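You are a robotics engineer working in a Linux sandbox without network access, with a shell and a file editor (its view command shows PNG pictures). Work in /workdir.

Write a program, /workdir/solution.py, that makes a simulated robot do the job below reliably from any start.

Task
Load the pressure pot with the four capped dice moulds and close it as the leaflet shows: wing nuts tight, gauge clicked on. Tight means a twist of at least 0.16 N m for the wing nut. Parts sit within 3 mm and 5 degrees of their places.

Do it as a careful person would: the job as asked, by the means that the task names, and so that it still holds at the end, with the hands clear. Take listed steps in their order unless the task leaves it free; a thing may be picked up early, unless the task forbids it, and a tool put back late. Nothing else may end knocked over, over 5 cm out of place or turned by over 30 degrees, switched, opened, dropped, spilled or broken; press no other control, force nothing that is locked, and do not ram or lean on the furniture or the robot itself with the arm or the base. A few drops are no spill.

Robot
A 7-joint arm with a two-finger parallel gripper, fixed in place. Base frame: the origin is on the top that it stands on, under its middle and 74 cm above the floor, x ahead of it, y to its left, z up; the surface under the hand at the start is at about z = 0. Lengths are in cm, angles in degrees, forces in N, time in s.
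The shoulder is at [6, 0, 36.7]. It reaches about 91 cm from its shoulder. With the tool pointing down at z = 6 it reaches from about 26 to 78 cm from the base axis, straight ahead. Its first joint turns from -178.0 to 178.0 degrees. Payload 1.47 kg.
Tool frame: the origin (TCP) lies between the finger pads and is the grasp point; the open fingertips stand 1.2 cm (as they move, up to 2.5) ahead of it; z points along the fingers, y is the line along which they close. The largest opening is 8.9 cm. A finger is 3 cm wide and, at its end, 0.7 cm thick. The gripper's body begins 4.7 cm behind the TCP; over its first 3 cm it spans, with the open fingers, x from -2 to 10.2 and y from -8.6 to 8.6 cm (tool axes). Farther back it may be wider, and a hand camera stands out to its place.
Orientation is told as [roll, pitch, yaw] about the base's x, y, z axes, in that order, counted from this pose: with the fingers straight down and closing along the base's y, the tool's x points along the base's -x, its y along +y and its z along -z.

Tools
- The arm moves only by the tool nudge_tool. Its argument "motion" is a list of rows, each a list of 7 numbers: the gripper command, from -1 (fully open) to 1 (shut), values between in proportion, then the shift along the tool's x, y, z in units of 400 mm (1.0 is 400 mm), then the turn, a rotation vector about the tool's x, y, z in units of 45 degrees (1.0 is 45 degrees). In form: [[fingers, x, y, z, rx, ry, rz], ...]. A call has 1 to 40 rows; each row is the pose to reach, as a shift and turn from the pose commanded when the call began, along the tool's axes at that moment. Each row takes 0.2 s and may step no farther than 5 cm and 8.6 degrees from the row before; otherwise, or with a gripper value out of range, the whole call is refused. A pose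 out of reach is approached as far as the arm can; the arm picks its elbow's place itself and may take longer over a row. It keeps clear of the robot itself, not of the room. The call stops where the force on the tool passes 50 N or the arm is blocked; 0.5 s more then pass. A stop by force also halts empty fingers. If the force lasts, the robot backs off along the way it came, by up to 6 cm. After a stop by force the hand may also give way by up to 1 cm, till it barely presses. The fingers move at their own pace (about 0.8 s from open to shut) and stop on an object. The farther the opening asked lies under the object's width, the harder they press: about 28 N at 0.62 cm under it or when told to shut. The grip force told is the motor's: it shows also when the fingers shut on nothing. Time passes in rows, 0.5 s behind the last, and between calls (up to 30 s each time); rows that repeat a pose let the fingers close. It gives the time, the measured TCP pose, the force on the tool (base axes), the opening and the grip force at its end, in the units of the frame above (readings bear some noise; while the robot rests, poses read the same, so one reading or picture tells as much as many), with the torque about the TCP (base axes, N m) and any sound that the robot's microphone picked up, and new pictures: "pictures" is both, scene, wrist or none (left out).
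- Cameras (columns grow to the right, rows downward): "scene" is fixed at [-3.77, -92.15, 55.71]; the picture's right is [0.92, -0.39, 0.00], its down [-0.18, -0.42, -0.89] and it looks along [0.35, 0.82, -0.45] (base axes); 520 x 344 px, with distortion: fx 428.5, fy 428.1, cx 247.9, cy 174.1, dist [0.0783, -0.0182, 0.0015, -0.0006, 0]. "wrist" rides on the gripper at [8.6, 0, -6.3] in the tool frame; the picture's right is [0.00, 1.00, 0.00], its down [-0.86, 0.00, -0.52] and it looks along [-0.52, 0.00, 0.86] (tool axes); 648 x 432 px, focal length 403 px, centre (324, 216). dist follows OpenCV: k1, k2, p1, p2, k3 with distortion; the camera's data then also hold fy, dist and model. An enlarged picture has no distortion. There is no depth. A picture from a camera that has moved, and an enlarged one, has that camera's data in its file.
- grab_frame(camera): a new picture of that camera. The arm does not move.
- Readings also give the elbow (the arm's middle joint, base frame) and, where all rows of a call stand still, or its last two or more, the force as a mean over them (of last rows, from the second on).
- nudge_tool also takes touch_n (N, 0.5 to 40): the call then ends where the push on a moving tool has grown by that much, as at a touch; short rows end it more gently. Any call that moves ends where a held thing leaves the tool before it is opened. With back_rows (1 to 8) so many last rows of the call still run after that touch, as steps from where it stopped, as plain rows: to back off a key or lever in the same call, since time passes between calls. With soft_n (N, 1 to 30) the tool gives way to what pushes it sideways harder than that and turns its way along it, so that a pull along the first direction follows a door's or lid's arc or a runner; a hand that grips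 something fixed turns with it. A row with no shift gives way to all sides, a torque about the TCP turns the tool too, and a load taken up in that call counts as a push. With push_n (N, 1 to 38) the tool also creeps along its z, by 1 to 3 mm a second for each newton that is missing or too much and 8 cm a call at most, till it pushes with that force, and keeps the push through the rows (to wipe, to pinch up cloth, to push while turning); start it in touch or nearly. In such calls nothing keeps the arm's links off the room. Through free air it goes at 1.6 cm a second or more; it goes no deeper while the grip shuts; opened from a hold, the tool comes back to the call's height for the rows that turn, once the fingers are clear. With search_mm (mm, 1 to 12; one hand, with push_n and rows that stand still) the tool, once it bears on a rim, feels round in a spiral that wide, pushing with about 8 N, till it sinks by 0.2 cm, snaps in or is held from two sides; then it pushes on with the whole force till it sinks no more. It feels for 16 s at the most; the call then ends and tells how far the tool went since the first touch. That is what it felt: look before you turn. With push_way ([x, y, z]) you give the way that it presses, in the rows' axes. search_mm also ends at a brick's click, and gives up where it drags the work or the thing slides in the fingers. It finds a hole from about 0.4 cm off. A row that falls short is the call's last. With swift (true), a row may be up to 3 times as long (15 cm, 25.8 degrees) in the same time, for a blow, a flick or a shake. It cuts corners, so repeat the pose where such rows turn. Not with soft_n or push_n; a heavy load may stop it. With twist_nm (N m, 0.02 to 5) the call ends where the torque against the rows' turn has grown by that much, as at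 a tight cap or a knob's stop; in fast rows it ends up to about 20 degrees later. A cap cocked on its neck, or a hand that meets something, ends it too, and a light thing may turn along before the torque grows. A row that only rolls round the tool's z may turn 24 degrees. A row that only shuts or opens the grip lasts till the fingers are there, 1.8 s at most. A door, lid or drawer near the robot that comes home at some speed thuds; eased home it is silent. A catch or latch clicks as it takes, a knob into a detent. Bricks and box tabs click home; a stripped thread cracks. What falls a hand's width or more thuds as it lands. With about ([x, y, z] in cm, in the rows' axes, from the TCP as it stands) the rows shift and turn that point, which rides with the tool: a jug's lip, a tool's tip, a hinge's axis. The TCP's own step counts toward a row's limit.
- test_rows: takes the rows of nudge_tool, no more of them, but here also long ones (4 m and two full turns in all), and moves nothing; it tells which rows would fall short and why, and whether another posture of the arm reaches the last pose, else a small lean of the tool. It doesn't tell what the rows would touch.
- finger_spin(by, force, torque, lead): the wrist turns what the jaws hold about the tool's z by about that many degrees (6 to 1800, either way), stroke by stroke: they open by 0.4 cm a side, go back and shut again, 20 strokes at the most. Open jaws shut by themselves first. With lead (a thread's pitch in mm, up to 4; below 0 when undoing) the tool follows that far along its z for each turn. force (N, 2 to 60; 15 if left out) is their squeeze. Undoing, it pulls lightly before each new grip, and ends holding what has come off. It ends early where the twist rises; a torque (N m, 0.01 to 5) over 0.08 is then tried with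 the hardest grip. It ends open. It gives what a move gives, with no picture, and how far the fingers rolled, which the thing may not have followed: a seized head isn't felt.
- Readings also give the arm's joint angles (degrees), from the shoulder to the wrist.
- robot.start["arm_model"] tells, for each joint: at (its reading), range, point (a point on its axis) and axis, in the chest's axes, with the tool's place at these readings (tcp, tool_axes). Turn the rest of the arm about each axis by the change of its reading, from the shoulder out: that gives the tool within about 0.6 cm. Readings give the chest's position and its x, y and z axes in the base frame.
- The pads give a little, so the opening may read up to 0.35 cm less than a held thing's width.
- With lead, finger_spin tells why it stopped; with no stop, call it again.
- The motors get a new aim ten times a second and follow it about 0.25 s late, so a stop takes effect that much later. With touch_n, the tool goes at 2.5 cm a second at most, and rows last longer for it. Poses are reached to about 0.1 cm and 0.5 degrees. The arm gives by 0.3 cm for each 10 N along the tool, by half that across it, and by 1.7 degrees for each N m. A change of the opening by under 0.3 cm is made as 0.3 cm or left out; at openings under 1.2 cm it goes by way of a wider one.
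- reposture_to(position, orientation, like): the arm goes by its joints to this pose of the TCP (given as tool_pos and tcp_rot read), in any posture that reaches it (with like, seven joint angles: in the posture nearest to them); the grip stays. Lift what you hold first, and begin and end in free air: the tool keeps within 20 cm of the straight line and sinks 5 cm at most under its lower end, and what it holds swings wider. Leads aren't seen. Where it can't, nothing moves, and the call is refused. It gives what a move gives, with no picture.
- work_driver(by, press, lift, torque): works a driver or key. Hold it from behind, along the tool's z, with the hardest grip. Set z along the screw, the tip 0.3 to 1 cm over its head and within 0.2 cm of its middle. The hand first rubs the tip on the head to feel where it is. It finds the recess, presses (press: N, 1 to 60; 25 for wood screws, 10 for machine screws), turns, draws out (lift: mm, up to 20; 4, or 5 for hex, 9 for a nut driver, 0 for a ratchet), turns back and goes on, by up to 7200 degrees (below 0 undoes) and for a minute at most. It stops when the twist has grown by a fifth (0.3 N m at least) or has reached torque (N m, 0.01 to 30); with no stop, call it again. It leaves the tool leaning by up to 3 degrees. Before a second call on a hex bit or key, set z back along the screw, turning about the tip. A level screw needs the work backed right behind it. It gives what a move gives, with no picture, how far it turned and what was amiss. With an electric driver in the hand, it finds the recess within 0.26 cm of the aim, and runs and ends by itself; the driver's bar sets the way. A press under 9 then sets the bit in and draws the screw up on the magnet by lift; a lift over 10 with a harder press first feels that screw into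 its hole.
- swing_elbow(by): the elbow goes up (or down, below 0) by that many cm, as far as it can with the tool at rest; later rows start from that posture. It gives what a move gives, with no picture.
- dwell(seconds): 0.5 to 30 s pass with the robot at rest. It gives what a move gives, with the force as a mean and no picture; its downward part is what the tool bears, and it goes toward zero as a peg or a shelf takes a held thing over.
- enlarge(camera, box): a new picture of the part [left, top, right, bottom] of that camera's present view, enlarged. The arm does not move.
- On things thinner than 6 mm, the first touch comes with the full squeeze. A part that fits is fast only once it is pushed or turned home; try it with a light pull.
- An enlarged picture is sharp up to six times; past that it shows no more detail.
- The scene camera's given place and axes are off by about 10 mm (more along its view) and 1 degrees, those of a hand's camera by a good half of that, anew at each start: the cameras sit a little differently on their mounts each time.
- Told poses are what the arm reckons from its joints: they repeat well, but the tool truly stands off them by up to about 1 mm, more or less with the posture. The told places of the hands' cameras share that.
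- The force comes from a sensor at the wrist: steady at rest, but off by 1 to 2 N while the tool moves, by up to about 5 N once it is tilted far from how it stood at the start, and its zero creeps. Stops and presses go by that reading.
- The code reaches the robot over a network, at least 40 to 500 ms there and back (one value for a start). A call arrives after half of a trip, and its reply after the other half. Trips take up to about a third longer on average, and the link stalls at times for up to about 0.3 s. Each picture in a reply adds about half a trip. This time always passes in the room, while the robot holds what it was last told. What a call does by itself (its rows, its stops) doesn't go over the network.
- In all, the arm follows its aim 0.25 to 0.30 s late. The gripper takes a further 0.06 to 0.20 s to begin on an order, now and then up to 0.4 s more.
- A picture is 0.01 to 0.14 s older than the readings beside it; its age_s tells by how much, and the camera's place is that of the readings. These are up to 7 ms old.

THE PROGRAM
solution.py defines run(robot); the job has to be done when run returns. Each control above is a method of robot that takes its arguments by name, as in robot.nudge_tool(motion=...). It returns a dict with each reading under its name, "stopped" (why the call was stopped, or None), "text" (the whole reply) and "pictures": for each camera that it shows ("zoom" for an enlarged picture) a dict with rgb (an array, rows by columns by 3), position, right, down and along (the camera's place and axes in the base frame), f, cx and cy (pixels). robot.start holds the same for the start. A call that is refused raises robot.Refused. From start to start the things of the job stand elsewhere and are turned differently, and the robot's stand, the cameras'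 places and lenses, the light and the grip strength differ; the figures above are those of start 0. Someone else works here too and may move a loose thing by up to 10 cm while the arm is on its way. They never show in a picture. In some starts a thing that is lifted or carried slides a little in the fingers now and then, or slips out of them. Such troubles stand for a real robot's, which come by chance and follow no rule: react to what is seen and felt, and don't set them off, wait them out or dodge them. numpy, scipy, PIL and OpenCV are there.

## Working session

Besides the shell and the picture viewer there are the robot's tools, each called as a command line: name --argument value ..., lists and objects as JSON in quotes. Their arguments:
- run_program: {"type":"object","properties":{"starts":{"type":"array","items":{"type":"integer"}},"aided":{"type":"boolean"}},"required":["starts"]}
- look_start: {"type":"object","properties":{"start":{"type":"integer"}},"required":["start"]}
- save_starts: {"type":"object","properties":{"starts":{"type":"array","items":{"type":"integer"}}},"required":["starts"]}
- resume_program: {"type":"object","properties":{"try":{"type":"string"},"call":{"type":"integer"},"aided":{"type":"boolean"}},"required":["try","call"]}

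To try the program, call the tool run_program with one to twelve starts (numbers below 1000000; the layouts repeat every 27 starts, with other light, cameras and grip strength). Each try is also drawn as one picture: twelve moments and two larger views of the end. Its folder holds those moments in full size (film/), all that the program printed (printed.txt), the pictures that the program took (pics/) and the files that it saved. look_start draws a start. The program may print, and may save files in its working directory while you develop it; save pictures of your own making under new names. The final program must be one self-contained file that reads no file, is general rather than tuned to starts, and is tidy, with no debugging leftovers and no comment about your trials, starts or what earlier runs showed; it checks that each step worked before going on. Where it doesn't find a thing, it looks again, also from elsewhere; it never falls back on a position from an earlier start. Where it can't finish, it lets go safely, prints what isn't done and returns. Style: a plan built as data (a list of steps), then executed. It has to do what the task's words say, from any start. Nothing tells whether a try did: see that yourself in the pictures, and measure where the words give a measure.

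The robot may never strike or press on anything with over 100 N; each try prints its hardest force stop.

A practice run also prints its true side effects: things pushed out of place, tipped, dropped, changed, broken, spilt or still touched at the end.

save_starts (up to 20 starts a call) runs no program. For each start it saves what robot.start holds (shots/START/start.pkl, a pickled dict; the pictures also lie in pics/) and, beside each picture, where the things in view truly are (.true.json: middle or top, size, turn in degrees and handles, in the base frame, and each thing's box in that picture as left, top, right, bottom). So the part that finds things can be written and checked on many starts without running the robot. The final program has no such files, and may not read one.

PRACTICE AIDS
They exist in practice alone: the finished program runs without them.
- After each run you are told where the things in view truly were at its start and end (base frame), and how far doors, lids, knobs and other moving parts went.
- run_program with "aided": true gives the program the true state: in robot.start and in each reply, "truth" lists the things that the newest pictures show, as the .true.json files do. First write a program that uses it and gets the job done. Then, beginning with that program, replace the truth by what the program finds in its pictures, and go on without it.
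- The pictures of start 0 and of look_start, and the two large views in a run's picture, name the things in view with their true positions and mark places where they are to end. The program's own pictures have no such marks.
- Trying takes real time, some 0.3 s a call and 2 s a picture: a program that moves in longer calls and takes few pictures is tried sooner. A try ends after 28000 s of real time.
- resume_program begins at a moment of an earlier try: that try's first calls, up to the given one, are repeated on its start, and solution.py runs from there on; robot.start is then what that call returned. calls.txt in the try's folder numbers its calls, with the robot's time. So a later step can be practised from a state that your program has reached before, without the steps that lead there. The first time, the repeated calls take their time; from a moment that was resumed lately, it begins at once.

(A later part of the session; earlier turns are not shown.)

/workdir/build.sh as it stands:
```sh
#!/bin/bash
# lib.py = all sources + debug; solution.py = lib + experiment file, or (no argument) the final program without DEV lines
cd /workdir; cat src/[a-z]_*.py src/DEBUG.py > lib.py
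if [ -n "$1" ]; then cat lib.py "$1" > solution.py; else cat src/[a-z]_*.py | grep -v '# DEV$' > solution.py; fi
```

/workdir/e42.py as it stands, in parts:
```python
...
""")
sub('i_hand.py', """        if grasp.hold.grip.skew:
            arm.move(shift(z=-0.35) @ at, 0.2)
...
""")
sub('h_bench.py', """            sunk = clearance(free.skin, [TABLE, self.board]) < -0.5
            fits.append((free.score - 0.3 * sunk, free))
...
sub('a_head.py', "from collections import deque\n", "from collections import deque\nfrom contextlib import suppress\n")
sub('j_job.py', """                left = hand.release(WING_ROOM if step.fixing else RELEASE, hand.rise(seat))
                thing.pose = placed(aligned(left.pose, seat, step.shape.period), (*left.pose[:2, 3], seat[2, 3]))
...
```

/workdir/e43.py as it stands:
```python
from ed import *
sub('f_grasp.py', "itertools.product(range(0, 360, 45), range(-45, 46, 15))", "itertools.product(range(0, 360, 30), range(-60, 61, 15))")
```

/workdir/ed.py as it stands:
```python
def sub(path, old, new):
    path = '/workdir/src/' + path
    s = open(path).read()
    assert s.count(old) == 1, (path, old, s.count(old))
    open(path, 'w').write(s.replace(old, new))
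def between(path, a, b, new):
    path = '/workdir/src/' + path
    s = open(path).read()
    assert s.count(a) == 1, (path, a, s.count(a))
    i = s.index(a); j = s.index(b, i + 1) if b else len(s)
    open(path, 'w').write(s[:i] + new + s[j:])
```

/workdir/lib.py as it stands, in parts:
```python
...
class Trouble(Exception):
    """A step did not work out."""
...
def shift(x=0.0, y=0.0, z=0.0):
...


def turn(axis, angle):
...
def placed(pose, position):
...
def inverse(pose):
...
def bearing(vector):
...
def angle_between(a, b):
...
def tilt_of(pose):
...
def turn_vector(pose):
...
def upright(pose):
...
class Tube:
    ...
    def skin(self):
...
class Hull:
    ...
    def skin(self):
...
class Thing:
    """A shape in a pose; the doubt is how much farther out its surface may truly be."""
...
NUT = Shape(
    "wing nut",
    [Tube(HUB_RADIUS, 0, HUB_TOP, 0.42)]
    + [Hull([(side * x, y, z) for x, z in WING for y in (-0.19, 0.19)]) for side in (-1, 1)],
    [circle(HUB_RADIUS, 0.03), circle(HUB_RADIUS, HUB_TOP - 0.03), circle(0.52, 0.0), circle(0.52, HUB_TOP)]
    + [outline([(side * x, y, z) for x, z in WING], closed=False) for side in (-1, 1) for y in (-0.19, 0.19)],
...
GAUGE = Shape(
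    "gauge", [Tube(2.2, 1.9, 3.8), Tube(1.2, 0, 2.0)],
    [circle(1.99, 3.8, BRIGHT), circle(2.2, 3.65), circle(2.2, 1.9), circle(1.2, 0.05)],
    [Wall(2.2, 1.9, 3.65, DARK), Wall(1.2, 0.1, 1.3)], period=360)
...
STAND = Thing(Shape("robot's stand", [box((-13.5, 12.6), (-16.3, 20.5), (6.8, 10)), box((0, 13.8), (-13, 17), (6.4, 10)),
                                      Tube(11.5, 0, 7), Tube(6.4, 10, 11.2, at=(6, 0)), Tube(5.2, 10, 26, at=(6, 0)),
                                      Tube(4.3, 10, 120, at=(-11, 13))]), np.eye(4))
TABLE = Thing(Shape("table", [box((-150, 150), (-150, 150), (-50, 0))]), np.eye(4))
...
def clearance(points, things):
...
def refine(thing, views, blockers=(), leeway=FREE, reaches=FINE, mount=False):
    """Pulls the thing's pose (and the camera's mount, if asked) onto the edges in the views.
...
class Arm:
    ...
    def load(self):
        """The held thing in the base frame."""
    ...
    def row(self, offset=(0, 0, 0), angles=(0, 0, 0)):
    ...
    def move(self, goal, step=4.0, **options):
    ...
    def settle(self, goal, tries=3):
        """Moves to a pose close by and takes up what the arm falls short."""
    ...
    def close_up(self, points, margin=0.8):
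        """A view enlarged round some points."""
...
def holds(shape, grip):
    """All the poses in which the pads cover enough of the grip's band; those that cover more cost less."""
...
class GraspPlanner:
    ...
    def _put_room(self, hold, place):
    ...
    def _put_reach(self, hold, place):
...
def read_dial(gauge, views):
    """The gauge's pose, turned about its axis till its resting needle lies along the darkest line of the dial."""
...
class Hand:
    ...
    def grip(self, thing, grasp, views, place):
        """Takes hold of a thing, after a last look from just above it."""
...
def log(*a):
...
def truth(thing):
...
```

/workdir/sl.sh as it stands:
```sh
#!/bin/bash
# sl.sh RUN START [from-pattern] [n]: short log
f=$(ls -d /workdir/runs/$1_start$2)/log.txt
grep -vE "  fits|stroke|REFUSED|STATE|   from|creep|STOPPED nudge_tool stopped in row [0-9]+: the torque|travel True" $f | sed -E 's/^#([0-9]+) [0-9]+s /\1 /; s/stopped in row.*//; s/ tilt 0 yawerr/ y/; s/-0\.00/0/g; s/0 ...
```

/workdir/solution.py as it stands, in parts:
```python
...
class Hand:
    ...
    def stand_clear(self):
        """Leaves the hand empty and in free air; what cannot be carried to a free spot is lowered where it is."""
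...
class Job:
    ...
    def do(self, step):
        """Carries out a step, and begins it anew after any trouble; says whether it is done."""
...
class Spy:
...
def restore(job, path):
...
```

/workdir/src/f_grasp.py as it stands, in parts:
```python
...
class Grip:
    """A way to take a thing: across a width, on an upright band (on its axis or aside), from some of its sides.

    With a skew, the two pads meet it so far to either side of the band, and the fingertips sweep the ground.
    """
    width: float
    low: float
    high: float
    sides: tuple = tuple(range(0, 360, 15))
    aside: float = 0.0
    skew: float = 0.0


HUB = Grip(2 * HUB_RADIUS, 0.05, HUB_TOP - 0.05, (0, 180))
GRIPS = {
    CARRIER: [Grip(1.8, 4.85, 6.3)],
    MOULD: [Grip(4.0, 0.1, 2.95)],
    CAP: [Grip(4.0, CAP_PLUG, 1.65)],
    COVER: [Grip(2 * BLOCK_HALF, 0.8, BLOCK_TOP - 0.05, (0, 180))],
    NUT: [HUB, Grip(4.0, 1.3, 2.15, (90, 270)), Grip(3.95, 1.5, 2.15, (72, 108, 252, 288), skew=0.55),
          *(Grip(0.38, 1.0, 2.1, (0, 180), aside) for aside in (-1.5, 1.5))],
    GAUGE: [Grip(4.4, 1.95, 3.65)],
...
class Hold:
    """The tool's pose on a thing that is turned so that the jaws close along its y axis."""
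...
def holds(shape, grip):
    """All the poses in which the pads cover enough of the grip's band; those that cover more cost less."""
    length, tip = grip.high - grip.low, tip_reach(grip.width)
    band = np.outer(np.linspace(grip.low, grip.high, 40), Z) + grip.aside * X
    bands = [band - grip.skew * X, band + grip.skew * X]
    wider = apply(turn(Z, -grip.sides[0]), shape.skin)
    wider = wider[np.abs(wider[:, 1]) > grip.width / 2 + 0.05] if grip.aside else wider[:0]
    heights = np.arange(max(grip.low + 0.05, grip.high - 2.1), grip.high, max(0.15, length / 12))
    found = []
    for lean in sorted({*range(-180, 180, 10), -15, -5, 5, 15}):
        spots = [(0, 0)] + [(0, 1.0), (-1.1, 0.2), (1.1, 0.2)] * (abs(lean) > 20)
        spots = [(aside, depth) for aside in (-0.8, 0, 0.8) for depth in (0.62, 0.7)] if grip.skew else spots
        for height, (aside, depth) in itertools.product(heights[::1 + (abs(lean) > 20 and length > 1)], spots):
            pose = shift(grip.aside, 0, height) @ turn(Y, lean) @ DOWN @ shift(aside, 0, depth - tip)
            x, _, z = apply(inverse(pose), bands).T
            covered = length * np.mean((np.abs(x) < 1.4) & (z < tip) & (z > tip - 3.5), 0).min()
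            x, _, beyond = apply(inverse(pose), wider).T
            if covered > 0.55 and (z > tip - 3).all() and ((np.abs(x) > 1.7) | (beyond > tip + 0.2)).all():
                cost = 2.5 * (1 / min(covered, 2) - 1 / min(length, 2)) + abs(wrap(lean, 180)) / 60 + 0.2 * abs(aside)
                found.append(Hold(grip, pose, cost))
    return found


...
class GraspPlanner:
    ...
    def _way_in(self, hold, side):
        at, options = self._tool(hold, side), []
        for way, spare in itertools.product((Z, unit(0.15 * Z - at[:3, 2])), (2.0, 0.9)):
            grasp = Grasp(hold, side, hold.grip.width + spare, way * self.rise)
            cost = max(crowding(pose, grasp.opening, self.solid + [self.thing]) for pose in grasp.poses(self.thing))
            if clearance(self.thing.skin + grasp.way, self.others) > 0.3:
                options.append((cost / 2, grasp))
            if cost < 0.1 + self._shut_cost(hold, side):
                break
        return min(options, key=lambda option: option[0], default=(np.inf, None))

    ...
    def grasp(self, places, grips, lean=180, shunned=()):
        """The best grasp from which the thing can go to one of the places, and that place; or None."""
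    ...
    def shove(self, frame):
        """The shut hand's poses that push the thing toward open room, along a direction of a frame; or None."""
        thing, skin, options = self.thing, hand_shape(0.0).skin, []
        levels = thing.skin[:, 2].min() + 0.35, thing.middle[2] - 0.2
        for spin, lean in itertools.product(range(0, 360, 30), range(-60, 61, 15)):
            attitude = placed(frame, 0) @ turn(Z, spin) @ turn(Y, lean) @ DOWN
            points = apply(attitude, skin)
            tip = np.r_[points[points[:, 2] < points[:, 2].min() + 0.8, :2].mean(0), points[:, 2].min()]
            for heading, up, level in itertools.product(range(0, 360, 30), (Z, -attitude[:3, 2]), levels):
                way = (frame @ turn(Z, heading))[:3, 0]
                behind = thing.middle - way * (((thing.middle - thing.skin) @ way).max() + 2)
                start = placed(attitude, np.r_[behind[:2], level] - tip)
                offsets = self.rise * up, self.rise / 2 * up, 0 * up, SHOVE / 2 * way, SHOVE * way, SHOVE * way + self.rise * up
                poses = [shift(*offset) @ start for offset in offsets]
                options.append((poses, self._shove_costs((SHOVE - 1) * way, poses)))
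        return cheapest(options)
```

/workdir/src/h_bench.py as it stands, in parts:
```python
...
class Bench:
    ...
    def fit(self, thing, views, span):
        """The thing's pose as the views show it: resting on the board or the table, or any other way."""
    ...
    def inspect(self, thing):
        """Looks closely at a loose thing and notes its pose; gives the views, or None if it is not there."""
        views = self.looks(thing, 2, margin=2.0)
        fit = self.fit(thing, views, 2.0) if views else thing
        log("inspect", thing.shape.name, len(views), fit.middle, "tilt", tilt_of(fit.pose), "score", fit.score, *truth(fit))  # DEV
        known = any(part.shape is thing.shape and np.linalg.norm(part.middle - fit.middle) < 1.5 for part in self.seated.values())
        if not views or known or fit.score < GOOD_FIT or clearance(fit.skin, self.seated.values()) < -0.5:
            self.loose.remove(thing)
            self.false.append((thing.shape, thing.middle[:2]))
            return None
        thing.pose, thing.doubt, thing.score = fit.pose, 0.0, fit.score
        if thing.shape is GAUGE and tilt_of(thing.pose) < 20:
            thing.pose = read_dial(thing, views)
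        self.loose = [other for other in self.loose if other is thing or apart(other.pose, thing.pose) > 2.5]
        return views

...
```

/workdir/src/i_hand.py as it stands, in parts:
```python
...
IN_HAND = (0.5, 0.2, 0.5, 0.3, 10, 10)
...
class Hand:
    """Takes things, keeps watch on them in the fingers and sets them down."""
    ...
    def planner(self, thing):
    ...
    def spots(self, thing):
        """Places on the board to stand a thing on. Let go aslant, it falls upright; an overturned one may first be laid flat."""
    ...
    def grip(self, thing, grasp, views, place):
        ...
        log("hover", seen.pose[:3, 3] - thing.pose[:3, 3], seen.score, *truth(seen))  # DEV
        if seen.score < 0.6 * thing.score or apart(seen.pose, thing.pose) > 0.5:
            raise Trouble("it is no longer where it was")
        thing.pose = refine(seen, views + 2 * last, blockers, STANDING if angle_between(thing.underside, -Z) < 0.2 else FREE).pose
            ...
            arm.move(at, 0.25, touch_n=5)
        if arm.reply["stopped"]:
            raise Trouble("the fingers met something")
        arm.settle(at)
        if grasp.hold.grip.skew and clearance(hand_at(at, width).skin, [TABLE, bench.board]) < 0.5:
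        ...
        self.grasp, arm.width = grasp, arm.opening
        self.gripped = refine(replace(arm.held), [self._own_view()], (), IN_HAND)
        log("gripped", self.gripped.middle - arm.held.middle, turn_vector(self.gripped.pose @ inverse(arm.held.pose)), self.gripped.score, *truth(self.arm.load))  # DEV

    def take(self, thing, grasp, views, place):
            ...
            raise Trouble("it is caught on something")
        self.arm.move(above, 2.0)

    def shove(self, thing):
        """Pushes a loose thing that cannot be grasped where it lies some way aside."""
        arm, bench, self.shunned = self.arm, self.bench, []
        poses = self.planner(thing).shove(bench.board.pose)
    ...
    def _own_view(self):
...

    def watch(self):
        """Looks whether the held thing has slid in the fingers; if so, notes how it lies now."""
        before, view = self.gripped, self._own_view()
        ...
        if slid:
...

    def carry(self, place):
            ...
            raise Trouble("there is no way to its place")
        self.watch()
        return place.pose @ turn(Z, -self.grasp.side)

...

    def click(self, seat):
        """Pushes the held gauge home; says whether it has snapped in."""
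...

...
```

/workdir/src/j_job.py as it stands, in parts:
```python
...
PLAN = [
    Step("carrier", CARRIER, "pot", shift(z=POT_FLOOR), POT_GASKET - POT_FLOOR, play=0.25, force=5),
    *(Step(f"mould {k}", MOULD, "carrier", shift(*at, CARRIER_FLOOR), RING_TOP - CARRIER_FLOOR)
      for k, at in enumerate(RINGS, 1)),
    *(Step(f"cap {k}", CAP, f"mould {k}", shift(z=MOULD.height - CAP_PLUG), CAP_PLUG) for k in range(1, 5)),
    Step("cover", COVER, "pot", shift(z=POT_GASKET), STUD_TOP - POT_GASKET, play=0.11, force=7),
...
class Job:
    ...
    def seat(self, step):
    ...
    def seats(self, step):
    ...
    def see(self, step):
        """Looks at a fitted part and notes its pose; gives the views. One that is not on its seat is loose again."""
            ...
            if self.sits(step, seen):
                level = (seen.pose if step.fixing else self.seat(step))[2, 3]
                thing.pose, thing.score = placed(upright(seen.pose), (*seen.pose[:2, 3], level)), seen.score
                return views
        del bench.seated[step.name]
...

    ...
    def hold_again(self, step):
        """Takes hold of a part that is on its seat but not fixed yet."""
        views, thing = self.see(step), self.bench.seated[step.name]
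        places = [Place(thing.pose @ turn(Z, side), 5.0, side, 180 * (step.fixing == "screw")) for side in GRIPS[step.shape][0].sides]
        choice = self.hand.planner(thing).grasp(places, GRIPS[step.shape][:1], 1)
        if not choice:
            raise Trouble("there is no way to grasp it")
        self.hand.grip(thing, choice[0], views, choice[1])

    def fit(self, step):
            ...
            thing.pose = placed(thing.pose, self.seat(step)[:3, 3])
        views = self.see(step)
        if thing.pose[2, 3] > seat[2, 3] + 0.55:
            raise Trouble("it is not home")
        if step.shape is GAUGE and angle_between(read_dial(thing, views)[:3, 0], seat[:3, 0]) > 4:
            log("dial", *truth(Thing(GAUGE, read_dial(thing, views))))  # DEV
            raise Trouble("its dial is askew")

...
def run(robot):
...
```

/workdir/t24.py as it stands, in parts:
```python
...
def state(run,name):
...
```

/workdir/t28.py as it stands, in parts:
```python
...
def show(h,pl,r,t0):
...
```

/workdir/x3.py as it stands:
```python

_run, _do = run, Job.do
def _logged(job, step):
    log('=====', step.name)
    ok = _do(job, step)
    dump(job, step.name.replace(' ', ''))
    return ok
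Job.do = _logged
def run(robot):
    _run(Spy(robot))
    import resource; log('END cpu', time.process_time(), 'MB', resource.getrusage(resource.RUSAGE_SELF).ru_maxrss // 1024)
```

View /workdir/pics/m.png

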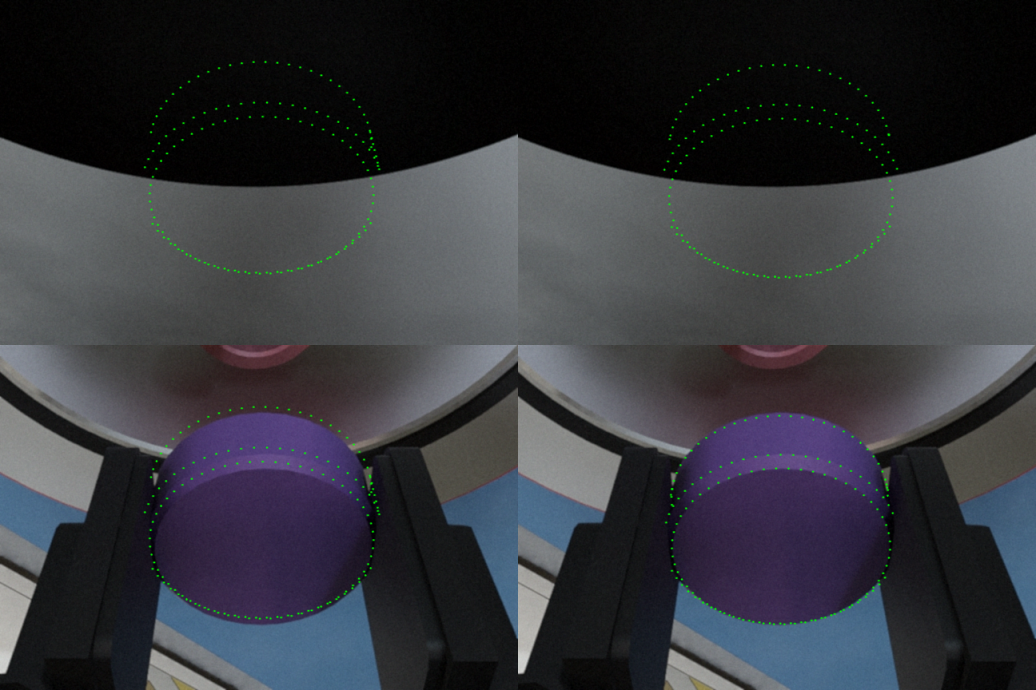

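```bash
cd /workdir && cp -r src src_bak32 && cat > e47.py <<'E'
from ed import *
sub('i_hand.py','''        if arm.reply["stopped"]:
            raise Trouble("the fingers met something")
        arm.settle(at)''','''        if arm.reply["stopped"] or np.linalg.norm((arm.pose - at)[:3, 3]) > 0.6:
            raise Trouble("the fingers do not get round it")
        arm.settle(at)''')
sub('i_hand.py','''        self.gripped = refine(replace(arm.held), [self._own_view()], (), IN_HAND)
        log("gripped", self.gripped.middle - arm.held.middle, turn_vector(self.gripped.pose @ inverse(arm.held.pose)), self.gripped.score, *truth(self.arm.load))  # DEV
''','''        self._note_grip()
''')
sub('i_hand.py','''        self.arm.move(above, 2.0)

''','''        self.arm.move(above, 2.0)
        if self.gripped.score < 0.5:
            self._note_grip()

''')
sub('i_hand.py','''    def watch(self):
''','''    def _note_grip(self):
        """Notes how the held thing looks in the fingers, to tell later whether it has slid."""
        self.gripped = refine(replace(self.arm.held), [self._own_view()], (), IN_HAND)
        log("gripped", self.gripped.middle - self.arm.held.middle, turn_vector(self.gripped.pose @ inverse(self.arm.held.pose)), self.gripped.score, *truth(self.arm.load))  # DEV

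    def watch(self):
''')
between('i_hand.py','''        self.watch()
        dial = read_dial''','''    def click''','''        for _ in range(3):
            self.watch()
            dial = read_dial(arm.load, [arm.close_up(arm.load.skin, 1.2)])
            off = bearing((inverse(seat) @ dial)[:3, 0])
            log("face", off, *truth(Thing(GAUGE, dial)))  # DEV
            if abs(off) < 1.8:
                break
            arm.run([arm.row(angles=share * off * Z) for share in np.linspace(0.05, 1, 20)], twist_nm=0.3)

''')
sub('j_job.py','''                level = (seen.pose if step.fixing else self.seat(step))[2, 3]
                thing.pose, thing.score = placed(upright(seen.pose), (*seen.pose[:2, 3], level)), seen.score
''','''                pose = read_dial(seen, views) if step.shape is GAUGE else seen.pose
                level = (pose if step.fixing else self.seat(step))[2, 3]
                thing.pose, thing.score = placed(upright(pose), (*pose[:2, 3], level)), seen.score
''')
sub('j_job.py','''        views = self.see(step)
        if thing.pose[2, 3] > seat[2, 3] + 0.55:
            raise Trouble("it is not home")
        if step.shape is GAUGE and angle_between(read_dial(thing, views)[:3, 0], seat[:3, 0]) > 4:
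            log("dial", *truth(Thing(GAUGE, read_dial(thing, views))))  # DEV
''','''        self.see(step)
        if thing.pose[2, 3] > seat[2, 3] + 0.55:
            raise Trouble("it is not home")
        log("dial", angle_between(thing.pose[:3, 0], seat[:3, 0]), *truth(thing)) if step.shape is GAUGE else 0  # DEV
        if step.shape is GAUGE and angle_between(thing.pose[:3, 0], seat[:3, 0]) > 3.5:
''')
sub('h_bench.py','clearance(fit.skin, self.seated.values()) < -0.5','clearance(fit.skin, [TABLE, *self.seated.values()]) < -0.5')
sub('f_grasp.py','range(-60, 61, 15)','range(-75, 76, 15)')
E
python e47.py && ./build.sh x3.py && cat t28.py | head -20 && cat > t47.py <<'E'
from t40 import *
s,b=state('032_start8','wingnut4'); h=Hand(None,b)
print(b.board.pose[:3,3],bearing(b.board.pose[:3,0]),b.board.shape.skin.max(0))
job=object.__new__(Job); job.bench=b; job.hand=h; step=PLAN[-2]
for x,y,yaw in eval(sys.argv[1]):
    nut=Thing(NUT,shift(x,y,1)@turn(Z,yaw)); b.loose=[nut]
    t0=time.time(); pl=h.planner(nut); print((x,y,yaw),'gap',round(clearance(nut.skin,[STAND]),1),'direct',bool(pl.grasp(job.seats(step),GRIPS[NUT][:1],1)),end=' '); r=pl.grasp(h.spots(nut),GRIPS[NUT]); show(h,pl,r,t0)
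    if not r:
        t0=time.time(); p=pl.shove(b.board.pose); print('   shove',p and ((p[4]-p[2])[:3,3].round(1),round(180-tilt_of(p[2])),p[2][:3,2].round(1)),round(time.time()-t0,1))
E
python t47.py "[(-3.9,-13.4,-41),(-3.9,-13.4,0),(-3.9,-13.4,45),(-3.9,-13.4,90),(3,-13.6,-41)]"
```

```text
from t26 import *
def show(h,pl,r,t0):
    if not r: print('NONE',round(time.time()-t0,1)); return
    g,p=r; ho=g.hold; at=g.poses(pl.thing)[-1]; put=p.pose@ho.pose
    sg=lambda T: round(angle_between(-T[:3,2],Z)*np.sign(T[2,0]))
    print('w',ho.grip.width,'lean',round(90-bearing(-ho.pose[[0,2],2])),'tip',apply(ho.pose,(0,0,tip_reach(ho.grip.width))),'side',g.side,'open',g.opening,'pick',sg(at),'put',sg(put),'res',round(tilt_of(p.pose)),np.array(list(pl._costs(ho,g.side,p))).round(1),round(time.time()-t0,1))
if __name__=='__main__':
  for run,name in (('027_start7','wingnut4'),('027_start2','wingnut4')):
    s,b=state(run,name); nut=[t for t in b.loose if t.shape is NUT][0]; h=Hand(None,b)
    for tilt in (90,121):
      for yaw in (0,):
        if tilt==90: nut.pose=rested(Thing(NUT,placed(turn(Z,90)@nut.pose,nut.pose[:3,3])),1).pose
        else: nut.pose=rested(Thing(NUT,shift(*nut.pose[:3,3])@turn(Z,yaw+10)@turn(X,121)),1).pose
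        t0=time.time(); pl=h.planner(nut); print(run,tilt,nut.middle,end=' '); show(h,pl,pl.grasp(h.spots(nut),GRIPS[NUT]),t0)
[ 28.2 -14.1   0. ] -45.000000000000014 [16.86 43.87  1.  ]
(-3.9, -13.4, -41) gap 1.6 direct False NONE 5.5
   shove None 24.5
(-3.9, -13.4, 0) gap 1.6 direct False w 4.0 lean 60 tip [0.  0.  1.5] side 270 open 6.0 pick 60 put 60 res 0 [2.  0.9 0.7 0.1 0.  0. ] 5.2
(-3.9, -13.4, 45) gap 0.6 direct False NONE 4.7
   shove None 22.6
(-3.9, -13.4, 90) gap 0.5 direct False w 0.38 lean 60 tip [0.78 0.   1.9 ] side 180 open 2.38 pick 60 put 60 res 0 [1.2 0.8 0.1 0.1 0.  0. ] 4.4
(3, -13.6, -41) gap 0.7 direct False NONE 5.1
   shove None 22.0
```

```bash
cd /workdir && cat > t48.py <<'E'
from t40 import *
import collections
s,b=state('032_start8','wingnut4'); h=Hand(None,b)
x,y,yaw=eval(sys.argv[1])
nut=Thing(NUT,shift(x,y,1)@turn(Z,yaw)); b.loose=[nut]
pl=h.planner(nut)
got=[]
lib.cheapest=lambda o: got.extend(o)
pl.shove(b.board.pose)
C=collections.Counter(); best=[]
for poses,costs in got:
    k=0
    for c in costs:
        if c==np.inf: break
        k+=1
    C[k]+=1
    if k>=5: best.append((k,(poses[4]-poses[2])[:3,3].round(1),round(180-tilt_of(poses[2])),poses[2][:3,2].round(1),poses[2][:3,0].round(1),(poses[0]-poses[2])[:3,3].round(1)))
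print(sorted(C.items()))
for r in sorted(best,key=lambda r:-r[0])[:14]: print(r)
E
python t48.py "(-3.9,-13.4,-41)"
```

```text
[(1, 2112), (3, 4204), (4, 10), (5, 2), (6, 8)]
(6, array([-5.7,  5.7,  0. ]), 45, array([ 0.2,  0.7, -0.7]), array([0.2, 0.7, 0.7]), array([-0.9, -3.4,  3.5]))
(6, array([-5.7,  5.7,  0. ]), 60, array([ 0.2,  0.8, -0.5]), array([0.1, 0.5, 0.9]), array([-1.1, -4.2,  2.5]))
(6, array([-5.7,  5.7,  0. ]), 60, array([ 0.2,  0.8, -0.5]), array([0.1, 0.5, 0.9]), array([-1.1, -4.2,  2.5]))
(6, array([-7.7,  2.1,  0. ]), 60, array([ 0.2,  0.8, -0.5]), array([0.1, 0.5, 0.9]), array([-1.1, -4.2,  2.5]))
(6, array([-5.7,  5.7,  0. ]), 45, array([-0.2,  0.7, -0.7]), array([-0.2,  0.7,  0.7]), array([ 0.9, -3.4,  3.5]))
(6, array([-5.7,  5.7,  0. ]), 60, array([-0.2,  0.8, -0.5]), array([-0.1,  0.5,  0.9]), array([ 1.1, -4.2,  2.5]))
(6, array([-5.7,  5.7,  0. ]), 60, array([-0.2,  0.8, -0.5]), array([-0.1,  0.5,  0.9]), array([ 1.1, -4.2,  2.5]))
(6, array([-7.7,  2.1,  0. ]), 60, array([-0.2,  0.8, -0.5]), array([-0.1,  0.5,  0.9]), array([ 1.1, -4.2,  2.5]))
(5, array([-5.7,  5.7,  0. ]), 45, array([ 0.2,  0.7, -0.7]), array([0.2, 0.7, 0.7]), array([-0.9, -3.4,  3.5]))
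(5, array([-5.7,  5.7,  0. ]), 45, array([-0.2,  0.7, -0.7]), array([-0.2,  0.7,  0.7]), array([ 0.9, -3.4,  3.5]))
```

```bash
cd /workdir && cat > e48.py <<'E'
from ed import *
sub('f_grasp.py','range(-75, 76, 15)','range(-60, 61, 15)')
sub('f_grasp.py','''    skew: float = 0.0
''','''    skew: float = 0.0
    cost: float = 0.0
''')
sub('f_grasp.py','''for aside in (-1.5, 1.5))],''','''for aside in (-1.5, 1.5)),
          replace(HUB, sides=(20, 40, 140, 160, 200, 220, 320, 340), cost=4.0)],''')
sub('f_grasp.py','found.append(Hold(grip, pose, cost))','found.append(Hold(grip, pose, cost + grip.cost))')
E
python e48.py && ./build.sh x3.py && python t47.py "[(-3.9,-13.4,y) for y in range(-90,90,15)]+[(3,-13.6,-41),(0,-14,-30),(-7,-12,-60),(-7,-12,-20),(-7,-12,30)]"
```

```text
[ 28.2 -14.1   0. ] -45.000000000000014 [16.86 43.87  1.  ]
(-3.9, -13.4, -90) gap 0.5 direct False w 0.38 lean 60 tip [0.78 0.   1.9 ] side 0 open 2.38 pick 60 put 60 res 0 [1.2 0.8 0.1 0.1 0.  0. ] 5.0
(-3.9, -13.4, -75) gap 0.7 direct False w 0.38 lean 60 tip [0.78 0.   1.9 ] side 0 open 1.28 pick 60 put 60 res 0 [1.2 1.  0.1 0.4 0.  0. ] 4.6
(-3.9, -13.4, -60) gap 1.0 direct False w 0.38 lean 70 tip [0.94 0.   2.32] side 0 open 2.38 pick 70 put 70 res 0 [1.5 2.1 0.  0.7 0.4 0.1] 5.0
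(-3.9, -13.4, -45) gap 1.4 direct False NONE 8.4
   shove None 21.8
(-3.9, -13.4, -30) gap 1.6 direct False NONE 8.7
   shove None 19.3
(-3.9, -13.4, -15) gap 1.6 direct False w 3.95 lean 70 tip [-0.86  0.    2.24] side 288 open 4.8500000000000005 pick 70 put 70 res 0 [1.3 2.3 0.  0.9 0.4 0.1] 5.7
(-3.9, -13.4, 0) gap 1.6 direct False w 4.0 lean 60 tip [0.  0.  1.5] side 270 open 6.0 pick 60 put 60 res 0 [2.  0.9 0.7 0.1 0.  0. ] 5.2
(-3.9, -13.4, 15) gap 1.3 direct False w 3.95 lean 70 tip [-0.86  0.    2.24] side 252 open 4.8500000000000005 pick 70 put 70 res 0 [1.3 2.3 0.  0.9 0.4 0.1] 5.4
(-3.9, -13.4, 30) gap 0.9 direct False NONE 7.8
   shove None 18.1
(-3.9, -13.4, 45) gap 0.6 direct False NONE 8.0
   shove None 16.6
(-3.9, -13.4, 60) gap 0.5 direct False w 0.38 lean 70 tip [0.94 0.   2.02] side 180 open 2.38 pick 70 put 70 res 0 [1.4 1.6 0.1 0.4 0.4 0.2] 5.0
(-3.9, -13.4, 75) gap 0.4 direct False w 0.38 lean 60 tip [0.78 0.   1.9 ] side 180 open 1.28 pick 60 put 60 res 0 [1.2 1.  0.1 0.4 0.  0.1] 4.8
(3, -13.6, -41) gap 0.7 direct False NONE 8.4
   shove None 17.1
(0, -14, -30) gap 1.4 direct False w 3.95 lean 70 tip [-0.86  0.    2.24] side 288 open 4.8500000000000005 pick 70 put 70 res 0 [1.3 2.3 0.  0.9 0.4 0.2] 5.4
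(-7, -12, -60) gap 1.3 direct False NONE 8.3
   shove None 18.5
(-7, -12, -20) gap 1.6 direct False NONE 8.2
   shove None 18.9
(-7, -12, 30) gap 0.6 direct False NONE 8.2
   shove None 18.4
```

```bash
cd /workdir && cat > e49.py <<'E'
from ed import *
sub('f_grasp.py','''replace(HUB, sides=(20, 40, 140, 160, 200, 220, 320, 340), cost=4.0)],''','''*(Grip(0.38, 1.0, 2.1, (0, 20, 40, 140, 160, 200, 220, 320, 340), aside, cost=4.0) for aside in (-1.5, 1.5))],''')
sub('f_grasp.py','(2.0, 0.9))','(2.0, 0.9, 3.2))')
E
python e49.py && ./build.sh x3.py && python t47.py "[(-3.9,-13.4,y) for y in (-45,-41,-30,-22,22,30,45)]+[(3,-13.6,-41),(0,-14,-30),(-7,-12,-60),(-7,-12,-20),(-7,-12,30)]"
```

```text
[ 28.2 -14.1   0. ] -45.000000000000014 [16.86 43.87  1.  ]
(-3.9, -13.4, -45) gap 1.4 direct False w 0.38 lean 60 tip [0.78 0.   1.9 ] side 320 open 3.58 pick 60 put 60 res 0 [5.2 0.8 0.1 0.3 0.  0. ] 6.5
(-3.9, -13.4, -41) gap 1.6 direct False w 0.38 lean 60 tip [0.78 0.   1.9 ] side 320 open 3.58 pick 60 put 60 res 0 [5.2 1.  0.1 0.5 0.  0. ] 6.3
(-3.9, -13.4, -30) gap 1.6 direct False w 0.38 lean 70 tip [0.94 0.   2.32] side 320 open 3.58 pick 70 put 70 res 0 [5.5 1.5 0.  0.6 0.4 0.1] 6.9
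(-3.9, -13.4, -22) gap 1.6 direct False w 3.95 lean 70 tip [-0.86  0.    2.24] side 288 open 7.15 pick 70 put 70 res 0 [1.3 2.3 0.  0.7 0.4 0.1] 5.1
(-3.9, -13.4, 22) gap 1.1 direct False w 3.95 lean 70 tip [-0.86  0.    2.24] side 252 open 7.15 pick 70 put 70 res 0 [1.3 2.3 0.  0.7 0.4 0.1] 5.0
(-3.9, -13.4, 30) gap 0.9 direct False w 0.38 lean 70 tip [0.94 0.   2.32] side 220 open 3.58 pick 70 put 70 res 0 [5.5 1.5 0.  0.6 0.4 0.2] 6.5
(-3.9, -13.4, 45) gap 0.6 direct False w 0.38 lean 60 tip [0.78 0.   1.9 ] side 220 open 3.58 pick 60 put 60 res 0 [5.2 0.8 0.1 0.3 0.  0. ] 5.6
(3, -13.6, -41) gap 0.7 direct False w 0.38 lean 60 tip [0.78 0.   1.9 ] side 320 open 3.58 pick 60 put 60 res 0 [5.2 0.9 0.1 0.4 0.  0. ] 6.2
(0, -14, -30) gap 1.4 direct False w 3.95 lean 70 tip [-0.86  0.    2.24] side 288 open 4.8500000000000005 pick 70 put 70 res 0 [1.3 2.3 0.  0.9 0.4 0.2] 5.0
(-7, -12, -60) gap 1.3 direct False w 0.38 lean 70 tip [0.94 0.   2.32] side 340 open 2.38 pick 70 put 70 res 0 [5.5 1.9 0.1 0.9 0.3 0.1] 6.7
(-7, -12, -20) gap 1.6 direct False NONE 6.3
   shove None 19.3
(-7, -12, 30) gap 0.6 direct False NONE 6.7
   shove None 18.3
```

```bash
cd /workdir && cat at.py x4.py x5.py; python at.py 032_start8 wingnut3; cat runs/032_start8/printed.txt | head -30
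```

```text
import sys,pickle,glob
run=glob.glob(f'/workdir/runs/{sys.argv[1]}*')[0]; c=pickle.load(open(f'{run}/state_{sys.argv[2]}.pkl','rb'))['clock']
L=[l.split() for l in open(run+'/calls.txt') if l.strip()]
print(run.split('/')[-1],c,[' '.join(l) for l in L if abs(float(l[1])-c)<2.5])

def run(robot):
    job = Job(Spy(robot)); bench, hand, arm = job.bench, job.hand, job.arm
    bench.survey()
    hard = []
    for t in _ALL.values():
        sh = _NAMES.get(t['name'])
        if sh in (NUT, CAP, MOULD, GAUGE) and t['tilt'] > 5:
            c = [x for x in bench.loose if x.shape is sh and np.linalg.norm(x.middle[:2] - t['centre'][:2]) < 2.5]
            log('HARD', t['name'], t['centre'], t['tilt'], len(c))
            hard += c[:1]
    for thing in hard:
        log('=====', thing.shape.name); hand.shunned = []
        if thing not in bench.loose: log('GONE'); continue
        for k in range(7):
            try:
                if thing in bench.loose: bench.loose.remove(thing); bench.loose.insert(0, thing)
                arm.withdraw()
                if arm.held: hand.set_down()
                thing, views = bench.find(thing.shape)
                if tilt_of(thing.pose) < 3: log('UP after', k); break
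                t0 = time.process_time()
                choice = hand.planner(thing).grasp(hand.spots(thing), GRIPS[thing.shape], 180, hand.shunned)
                if not choice: log('NO GRASP'); dump(job, f'nograsp{k}'); hand.shove(thing); continue
                log("REGRASP", choice[0].hold.grip.width, 'pick', 180 - tilt_of(choice[0].poses(thing)[-1]), 'put', 180 - tilt_of(choice[1].pose @ choice[0].hold.pose), 'res', tilt_of(choice[1].pose), 'cpu', time.process_time() - t0)
                hand.take(thing, choice[0], views, choice[1]); hand.set_down(choice[1])
            except Trouble as e:
                log('TROUBLE', e)
                if isinstance(e, Slip): bench.note_fall(e.load)
    log('END')

def run(robot):
    job = Job(robot); arm = job.arm
    arm.go([shift(28, -28, 22) @ turn(Z, 130) @ DOWN], [TABLE, STAND])
    rng = np.random.default_rng(1); out = []
    for opening in (1.3, 3.7, 6.0):
        arm.fingers(opening); n = 0
        while n < 220:
            p = np.array([rng.uniform(2, 18), rng.uniform(-24, -8), rng.uniform(2, 9)])
            pose = shift(*p) @ turn(Z, rng.uniform(0, 360)) @ turn(Y, rng.uniform(-65, 65)) @ DOWN
            pts = hand_at(pose, opening).skin
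            c = STAND.gap(pts).min()
            if not 0.0 < c < 3.0 or pts[:, 2].min() < 0: continue
            costs, ways = chains([pose], [TABLE, STAND])
            if not len(costs): continue
            n += 1
            r = robot.test_rows(motion=[arm.rows(pose, 400, 720)[0]])
            out.append((pose, opening, r.get('would fall short'), r['text']))
    pickle.dump(out, open('oracle.pkl', 'wb'))
032_start8 1825.5 ['873 1824.2 s reposture_to', '874 1825.5 s dwell', '875 1825.9 s enlarge']
wing nut 2: it is no longer where it was
wing nut 4: no wing nut is in sight
wing nut 4: there is no way to grasp it
wing nut 4: there is no way to grasp it
wing nut 4: there is no way to grasp it
wing nut 4: there is no way to grasp it
wing nut 4: there is no way to grasp it
wing nut 4: there is no way to grasp it
wing nut 4: there is no way to grasp it
wing nut 4: there is no way to grasp it
wing nut 4: there is no way to grasp it
wing nut 4: there is no way to grasp it
wing nut 4: there is no way to grasp it
Not done: wing nut 4, gauge.
```

```bash
cd /workdir && cat > x7.py <<'E'

def run(robot):
    job = Job(Spy(robot)); restore(job, '/workdir/runs/032_start8/state_wingnut3.pkl')
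    for step in PLAN[-2:]:
        log('=====', step.name)
        if not job.do(step): break
    job.hand.stand_clear()
E
cat > mkres.py <<'E'
import sys,base64
s=open(sys.argv[1]).read(); import re
m=re.search(r"restore\(job, '([^']+)'\)",s)
blob=base64.b64encode(open(m.group(1),'rb').read()).decode()
s=s.replace(m.group(0),"import base64; open('s.pkl','wb').write(base64.b64decode('%s')); restore(job,'s.pkl')"%blob)
open('/tmp/xr.py','w').write(s)
E
ls -la runs/032_start8/state_wingnut3.pkl; python mkres.py x7.py && ./build.sh /tmp/xr.py; ls -la solution.py
```

```text
-rw-r--r-- 1 agent agent 11807 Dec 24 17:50 runs/032_start8/state_wingnut3.pkl
-rw-r--r-- 1 agent agent 121645 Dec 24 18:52 solution.py
```

resume_program --try "032_start8" --call 875 --aided true

```text
start 8: the program ran to its end; ended at 5784 s after 2243 calls; force stops 0; side effects: none; picture: runs/033_start8/film.png
truly, at the start (base frame, cm): mould carrier middle [37.8, 6.0, 4.2], turned -135.0 degrees; mould cap middle [63.8, 14.7, 1.1], turned -77.0 degrees; dice mould middle [42.9, 16.7, 2.5], turned 45.0 degrees; mould cap middle [56.3, 3.2, 1.9], turned 45.0 degrees; dice mould middle [53.4, 16.6, 2.5], turned 45.0 degrees; mould cap middle [64.6, -0.8, 1.9], turned 23.0 degrees; dice mould middle [48.2, 11.4, 2.5], turned 45.0 degrees; mould cap middle [44.1, -6.4, 1.9], turned 170.0 degrees; pot cover middle [11.9, -34.1, 3.5], turned 135.0 degrees; wing nut middle [-6.7, -22.2, 1.1], turned -44.0 degrees; wing nut middle [-13.6, -27.7, 1.1], turned -127.0 degrees; wing nut middle [0.2, -22.1, 2.1], turned 5.0 degrees; wing nut middle [-7.6, -36.2, 2.1], turned -144.0 degrees; pressure gauge middle [37.2, -22.8, 2.9], turned 112.0 degrees; pressure pot middle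 [25.8, -11.7, 6.0], turned -135.0 degrees; pot leaflet middle [47.5, -36.1, 13.3], turned -134.0 degrees
truly, at the end (base frame, cm): pot cover middle [25.8, -11.6, 11.3], turned -135.0 degrees; wing nut middle [-0.9, -33.3, 2.1], turned 71.0 degrees; wing nut middle [34.7, -11.7, 10.5], turned -47.0 degrees; wing nut middle [25.8, -20.7, 10.5], turned 64.0 degrees; wing nut middle [25.7, -2.7, 10.5], turned 30.0 degrees; pressure pot middle [25.7, -11.7, 6.0], turned -135.0 degrees; blue carrying board middle [28.3, -14.1, 0.5], turned -135.0 degrees
wing nut 4: it does not come to stand upright
wing nut 4: it does not come to stand upright
wing nut 4: it does not come to stand upright
wing nut 4: it does not come to stand upright
wing nut 4: it does not come to stand upright
wing nut 4: it does not come to stand upright
wing nut 4: it does not come to stand upright
wing nut 4: it does not come to stand upright
wing nut 4: it does not come to stand upright
wing nut 4: it does not come to stand upright
wing nut 4: it does not come to stand upright
wing nut 4: it does not come to stand upright
```

```bash
cd /workdir; ./sl.sh 033 8 . 70 190
```

```text
2 ===== wing nut 4
39 pot [25.77 -11.62 8.81] -135.13 .73 moved [.09 -.05] 4.45 mount [-.19 -.14 .07] [.02 -.28 .32] | err [-.03 -.02 -.04] y -.13
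49 survey [('gau', 37, -23, .66), ('win', 4, -14, .26), ('win', 9, -56, .24), ('win', 70, 5, .24)]
61 inspect wing nut 2 [4.54 -16.52 6.11] tilt 90.80 score .25 | err [8.34 -3.12 5.01] y 11.08
67 inspect wing nut 2 [9.18 -56.34 1.10] tilt 0 score .18 | err [-16.62 -35.64 -9.40] y -48.41
77 inspect wing nut 2 [70.06 4.68 .08] tilt 85.41 score .49 | err [35.36 16.38 -10.42] y 11.95
96 inspect wing nut 2 [23.89 -6.08 10.69] tilt 84.01 score .32 | err [-1.81 -3.38 .19] y -66.88
102 inspect wing nut 2 [17.67 -10.92 10.61] tilt 92.23 score .35 | err [-8.03 -8.22 .11] y -36.43
135 pot [25.77 -11.58 8.80] -134.81 .74 moved [.06 .02] 2.10 mount [-.19 -.14 .07] [.02 -.28 .32] | err [-.03 .02 -.05] y .19
142 survey [('gau', 37, -23, .7), ('win', -3, -14, .28), ('win', -14, -33, .25)]
149 inspect wing nut 2 [-3.79 -13.35 1.10] tilt 0 score .80 | err [.01 .05 0] y -.84
149 REGRASP .38 120 0
157 hover [.02 .06 0] .86 | err [.03 .12 0] y -.86
163 grip .41 25.90 [1.13 -.33 -.38] [-.04 -.01 -.04]
164 gripped [-.20 -.21 .27] [-.38 4.11 8.86] .26 | err [.03 -.20 -.10] tilt 1 yawerr 39.93
167 gripped [-.22 -.23 .21] [.28 6.16 7.06] .26 | err [.04 -.15 .01] tilt 1 yawerr 39.44
172 in hand [-.01 .01 .03] [.01 5.08 -.34] .22 | err [.23 -.01 -.02] tilt 1 yawerr 38.83
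172 SLID | err [.23 0 -.05] tilt 1 yawerr 39.12
183 inspect wing nut 2 [-1.30 -33.14 2.10] tilt 0 score .79 | err [-.10 .06 0] y -.71
183 REGRASP 3.95 175.00 0
189 hover [.05 -.08 0] .82 | err [-.05 -.02 0] y .24
195 grip 3.92 18.10 [1.59 -.14 -.15] [-.02 -.04 .07]
196 gripped [-.06 0 .03] [-.09 -.59 -.55] .80 | err [.01 .01 -.01] tilt 1 yawerr -.62
203 in hand [-.03 .02 .01] [-.04 1.57 -.03] .81 | err [.05 -.03 -.09] tilt 1 yawerr -1.10
215 inspect wing nut 2 [-1.03 -33.20 2.10] tilt 0 score .61 | err [-.03 0 0] y -1.09
215 REGRASP 3.95 175.00 0
221 hover [-.03 -.03 0] .82 | err [-.05 -.03 0] y .36
227 grip 3.92 17.40 [1.60 -.34 -.67] [-.05 .01 -.02]
228 gripped [-.04 .01 0] [.02 .26 -2.22] .81 | err [-.07 .08 0] y -.98
234 in hand [-.03 -.01 .03] [.03 -.23 .33] .82 | err [-.10 .05 -.06] tilt 1 yawerr -1.10
246 inspect wing nut 2 [-.94 -33.16 2.10] tilt 0 score .68 | err [-.04 .04 0] y -.49
246 REGRASP 3.95 175.00 0
252 hover [-.01 -.02 0] .84 | err [-.05 .03 0] y .04
255 grip 3.92 16.70 [1.29 -.21 -.35] [.01 .04 0]
256 gripped [-.11 -.02 .05] [.07 .21 .30] .79 | err [-.02 .02 0] y .04
262 in hand [-.02 .02 .06] [.05 1.16 -.09] .81 | err [-.06 0 0] tilt 1 yawerr .19
274 inspect wing nut 2 [-.97 -33.22 2.10] tilt 0 score .74 | err [-.07 -.02 0] y -.21
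274 REGRASP 3.95 175.00 0
280 hover [.01 .03 0] .81 | err [-.06 .01 0] y -.05
286 grip 3.92 16.90 [1.21 -.63 -.25] [-.04 -.01 .02]
287 gripped [-.08 .01 .07] [-.06 -.16 -.18] .81 | err [-.06 .01 0] y -.23
293 in hand [0 0 -.01] [-.05 1.40 -.15] .81 | err [0 .04 .01] y -.10
297 TROUBLE wing nut 4 it does not come to stand upright
306 pot [25.78 -11.59 8.80] -135.27 .68 moved [.01 -.01] -.46 mount [-.19 -.14 .07] [.02 -.28 .32] | err [-.02 .01 -.05] y -.27
314 inspect wing nut 2 [-.92 -33.20 2.10] tilt 0 score .67 | err [-.02 0 0] y .58
314 REGRASP 3.95 175.00 0
321 hover [.05 0 0] .78 | err [.03 .01 0] y .63
325 grip 3.92 16.70 [.79 -.25 -.24] [.02 .02 .03]
326 gripped [-.08 -.01 .05] [-.01 -.16 -.72] .82 | err [.01 .03 -.01] y .29
336 in hand [.08 .05 -.05] [-.04 .77 -.55] .81 | err [-.05 0 .01] y .02
349 inspect wing nut 2 [-1.03 -33.09 2.10] tilt 0 score .70 | err [-.03 .01 0] y -.17
349 REGRASP 3.95 175.00 0
355 hover [.05 -.01 0] .79 | err [.03 -.01 0] y -.67
358 grip 3.92 16.70 [1.33 -.48 -.29] [0 -.01 .01]
359 gripped [-.04 .02 .02] [.02 .29 .64] .81 | err [.01 .08 -.01] y -.40
368 in hand [-.01 -.02 .04] [.03 .52 .52] .83 | err [-.05 -.03 .01] y -.12
380 inspect wing nut 2 [-1.01 -33.19 2.10] tilt 0 score .74 | err [-.01 .01 0] y -.82
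380 REGRASP 3.95 175.00 0
386 hover [.06 -.04 0] .79 | err [.05 -.03 0] y -.05
392 grip 3.92 17.00 [1.10 -.45 -.28] [.06 0 .09]
393 gripped [-.03 0 .01] [-.01 -.85 -1.15] .82 | err [.02 -.01 -.01] y -.51
402 in hand [.02 0 .02] [-.03 1.13 -.39] .83 | err [-.03 .06 0] y -.99
414 inspect wing nut 2 [-1.05 -33.20 2.10] tilt 0 score .77 | err [-.05 0 0] y .32
414 REGRASP 3.95 180 0
420 hover [.05 0 0] .79 | err [0 0 0] y .45
426 grip 3.92 17.20 [1.50 -.84 .04] [-.03 .07 -.09]
427 gripped [-.02 0 .01] [0 .60 -.81] .81 | err [-.02 -.02 0] y -.50
438 in hand [.03 .02 -.02] [0 .28 -.19] .81 | err [.05 .05 -.06] y -1.00
449 inspect wing nut 2 [-1.08 -33.18 2.10] tilt 0 score .70 | err [.02 .02 0] y -.27
449 REGRASP 3.95 180 0
```

```bash
cd /workdir && ls -d runs/*start8 runs/*start35 2>/dev/null; for d in runs/*start8 runs/*start35; do echo $d; tail -1 $d/printed.txt; done; cat > t49.py <<'E'
from t40 import *
import collections
s,b=state('032_start8','wingnut3'); h=Hand(None,b)
job=object.__new__(Job); job.bench=b; job.hand=h; step=PLAN[-2]
nut=Thing(NUT,shift(-1,-33.2,1)@turn(Z,71)); b.loose=[nut]
pl=h.planner(nut); print(job.seat(step)[:3,3])
places=job.seats(step)
for hold in holds(NUT,HUB):
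    if angle_between(-hold.pose[:3,2],Z)<1:
        print(hold.pose[:3,3],hold.cost)
        print(np.array([pl._put_room(hold,p) for p in places]).round(1))
        print(np.array([pl._put_reach(hold,p) for p in places]).round(1))
E
python t49.py
```

```text
runs/009_start8
runs/024_start8
runs/025_start8
runs/026_start8
runs/027_start8
runs/029_start8
runs/032_start8
runs/033_start8
runs/009_start8
runs/024_start8
Not done: mould 1, mould 2, mould 3, mould 4, cap 1, cap 2, cap 3, cap 4, cover, wing nut 1, wing nut 2, wing nut 3, wing nut 4, gauge.
runs/025_start8
runs/026_start8
runs/027_start8
The pot is loaded and closed.
runs/029_start8
runs/032_start8
Not done: wing nut 4, gauge.
runs/033_start8
wing nut 4: it does not come to stand upright
runs/*start35
[ 16.77 -11.63   9.41]
[-0.    0.    2.65] 0.1315789473684209
[inf inf inf inf inf inf inf inf inf inf inf inf inf inf inf inf inf inf inf inf inf inf inf inf]
[0.5 0.3 0.3 0.3 0.3 0.3 0.3 0.3 0.3 0.3 0.3 0.2 0.2 0.2 0.2 0.2 0.2 0.2 0.3 0.3 0.3 0.4 0.5 0.8]
[-0.   0.   2.8] 0.625
[inf inf inf inf inf inf inf inf inf inf inf inf inf inf inf inf inf inf inf inf inf inf inf inf]
[0.5 0.3 0.3 0.3 0.3 0.3 0.3 0.3 0.3 0.3 0.3 0.2 0.2 0.2 0.2 0.2 0.2 0.2 0.3 0.3 0.3 0.4 0.5 0.8]
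[-0.    0.    2.95] 1.3461538461538458
[inf inf inf inf inf inf inf inf inf inf inf inf inf inf inf inf inf inf inf inf inf inf inf inf]
[0.5 0.4 0.3 0.3 0.3 0.3 0.3 0.3 0.3 0.3 0.3 0.2 0.2 0.2 0.2 0.2 0.2 0.2 0.3 0.3 0.3 0.4 0.5 0.8]tail: cannot open 'runs/*start35/printed.txt' for reading: No such file or directory
```

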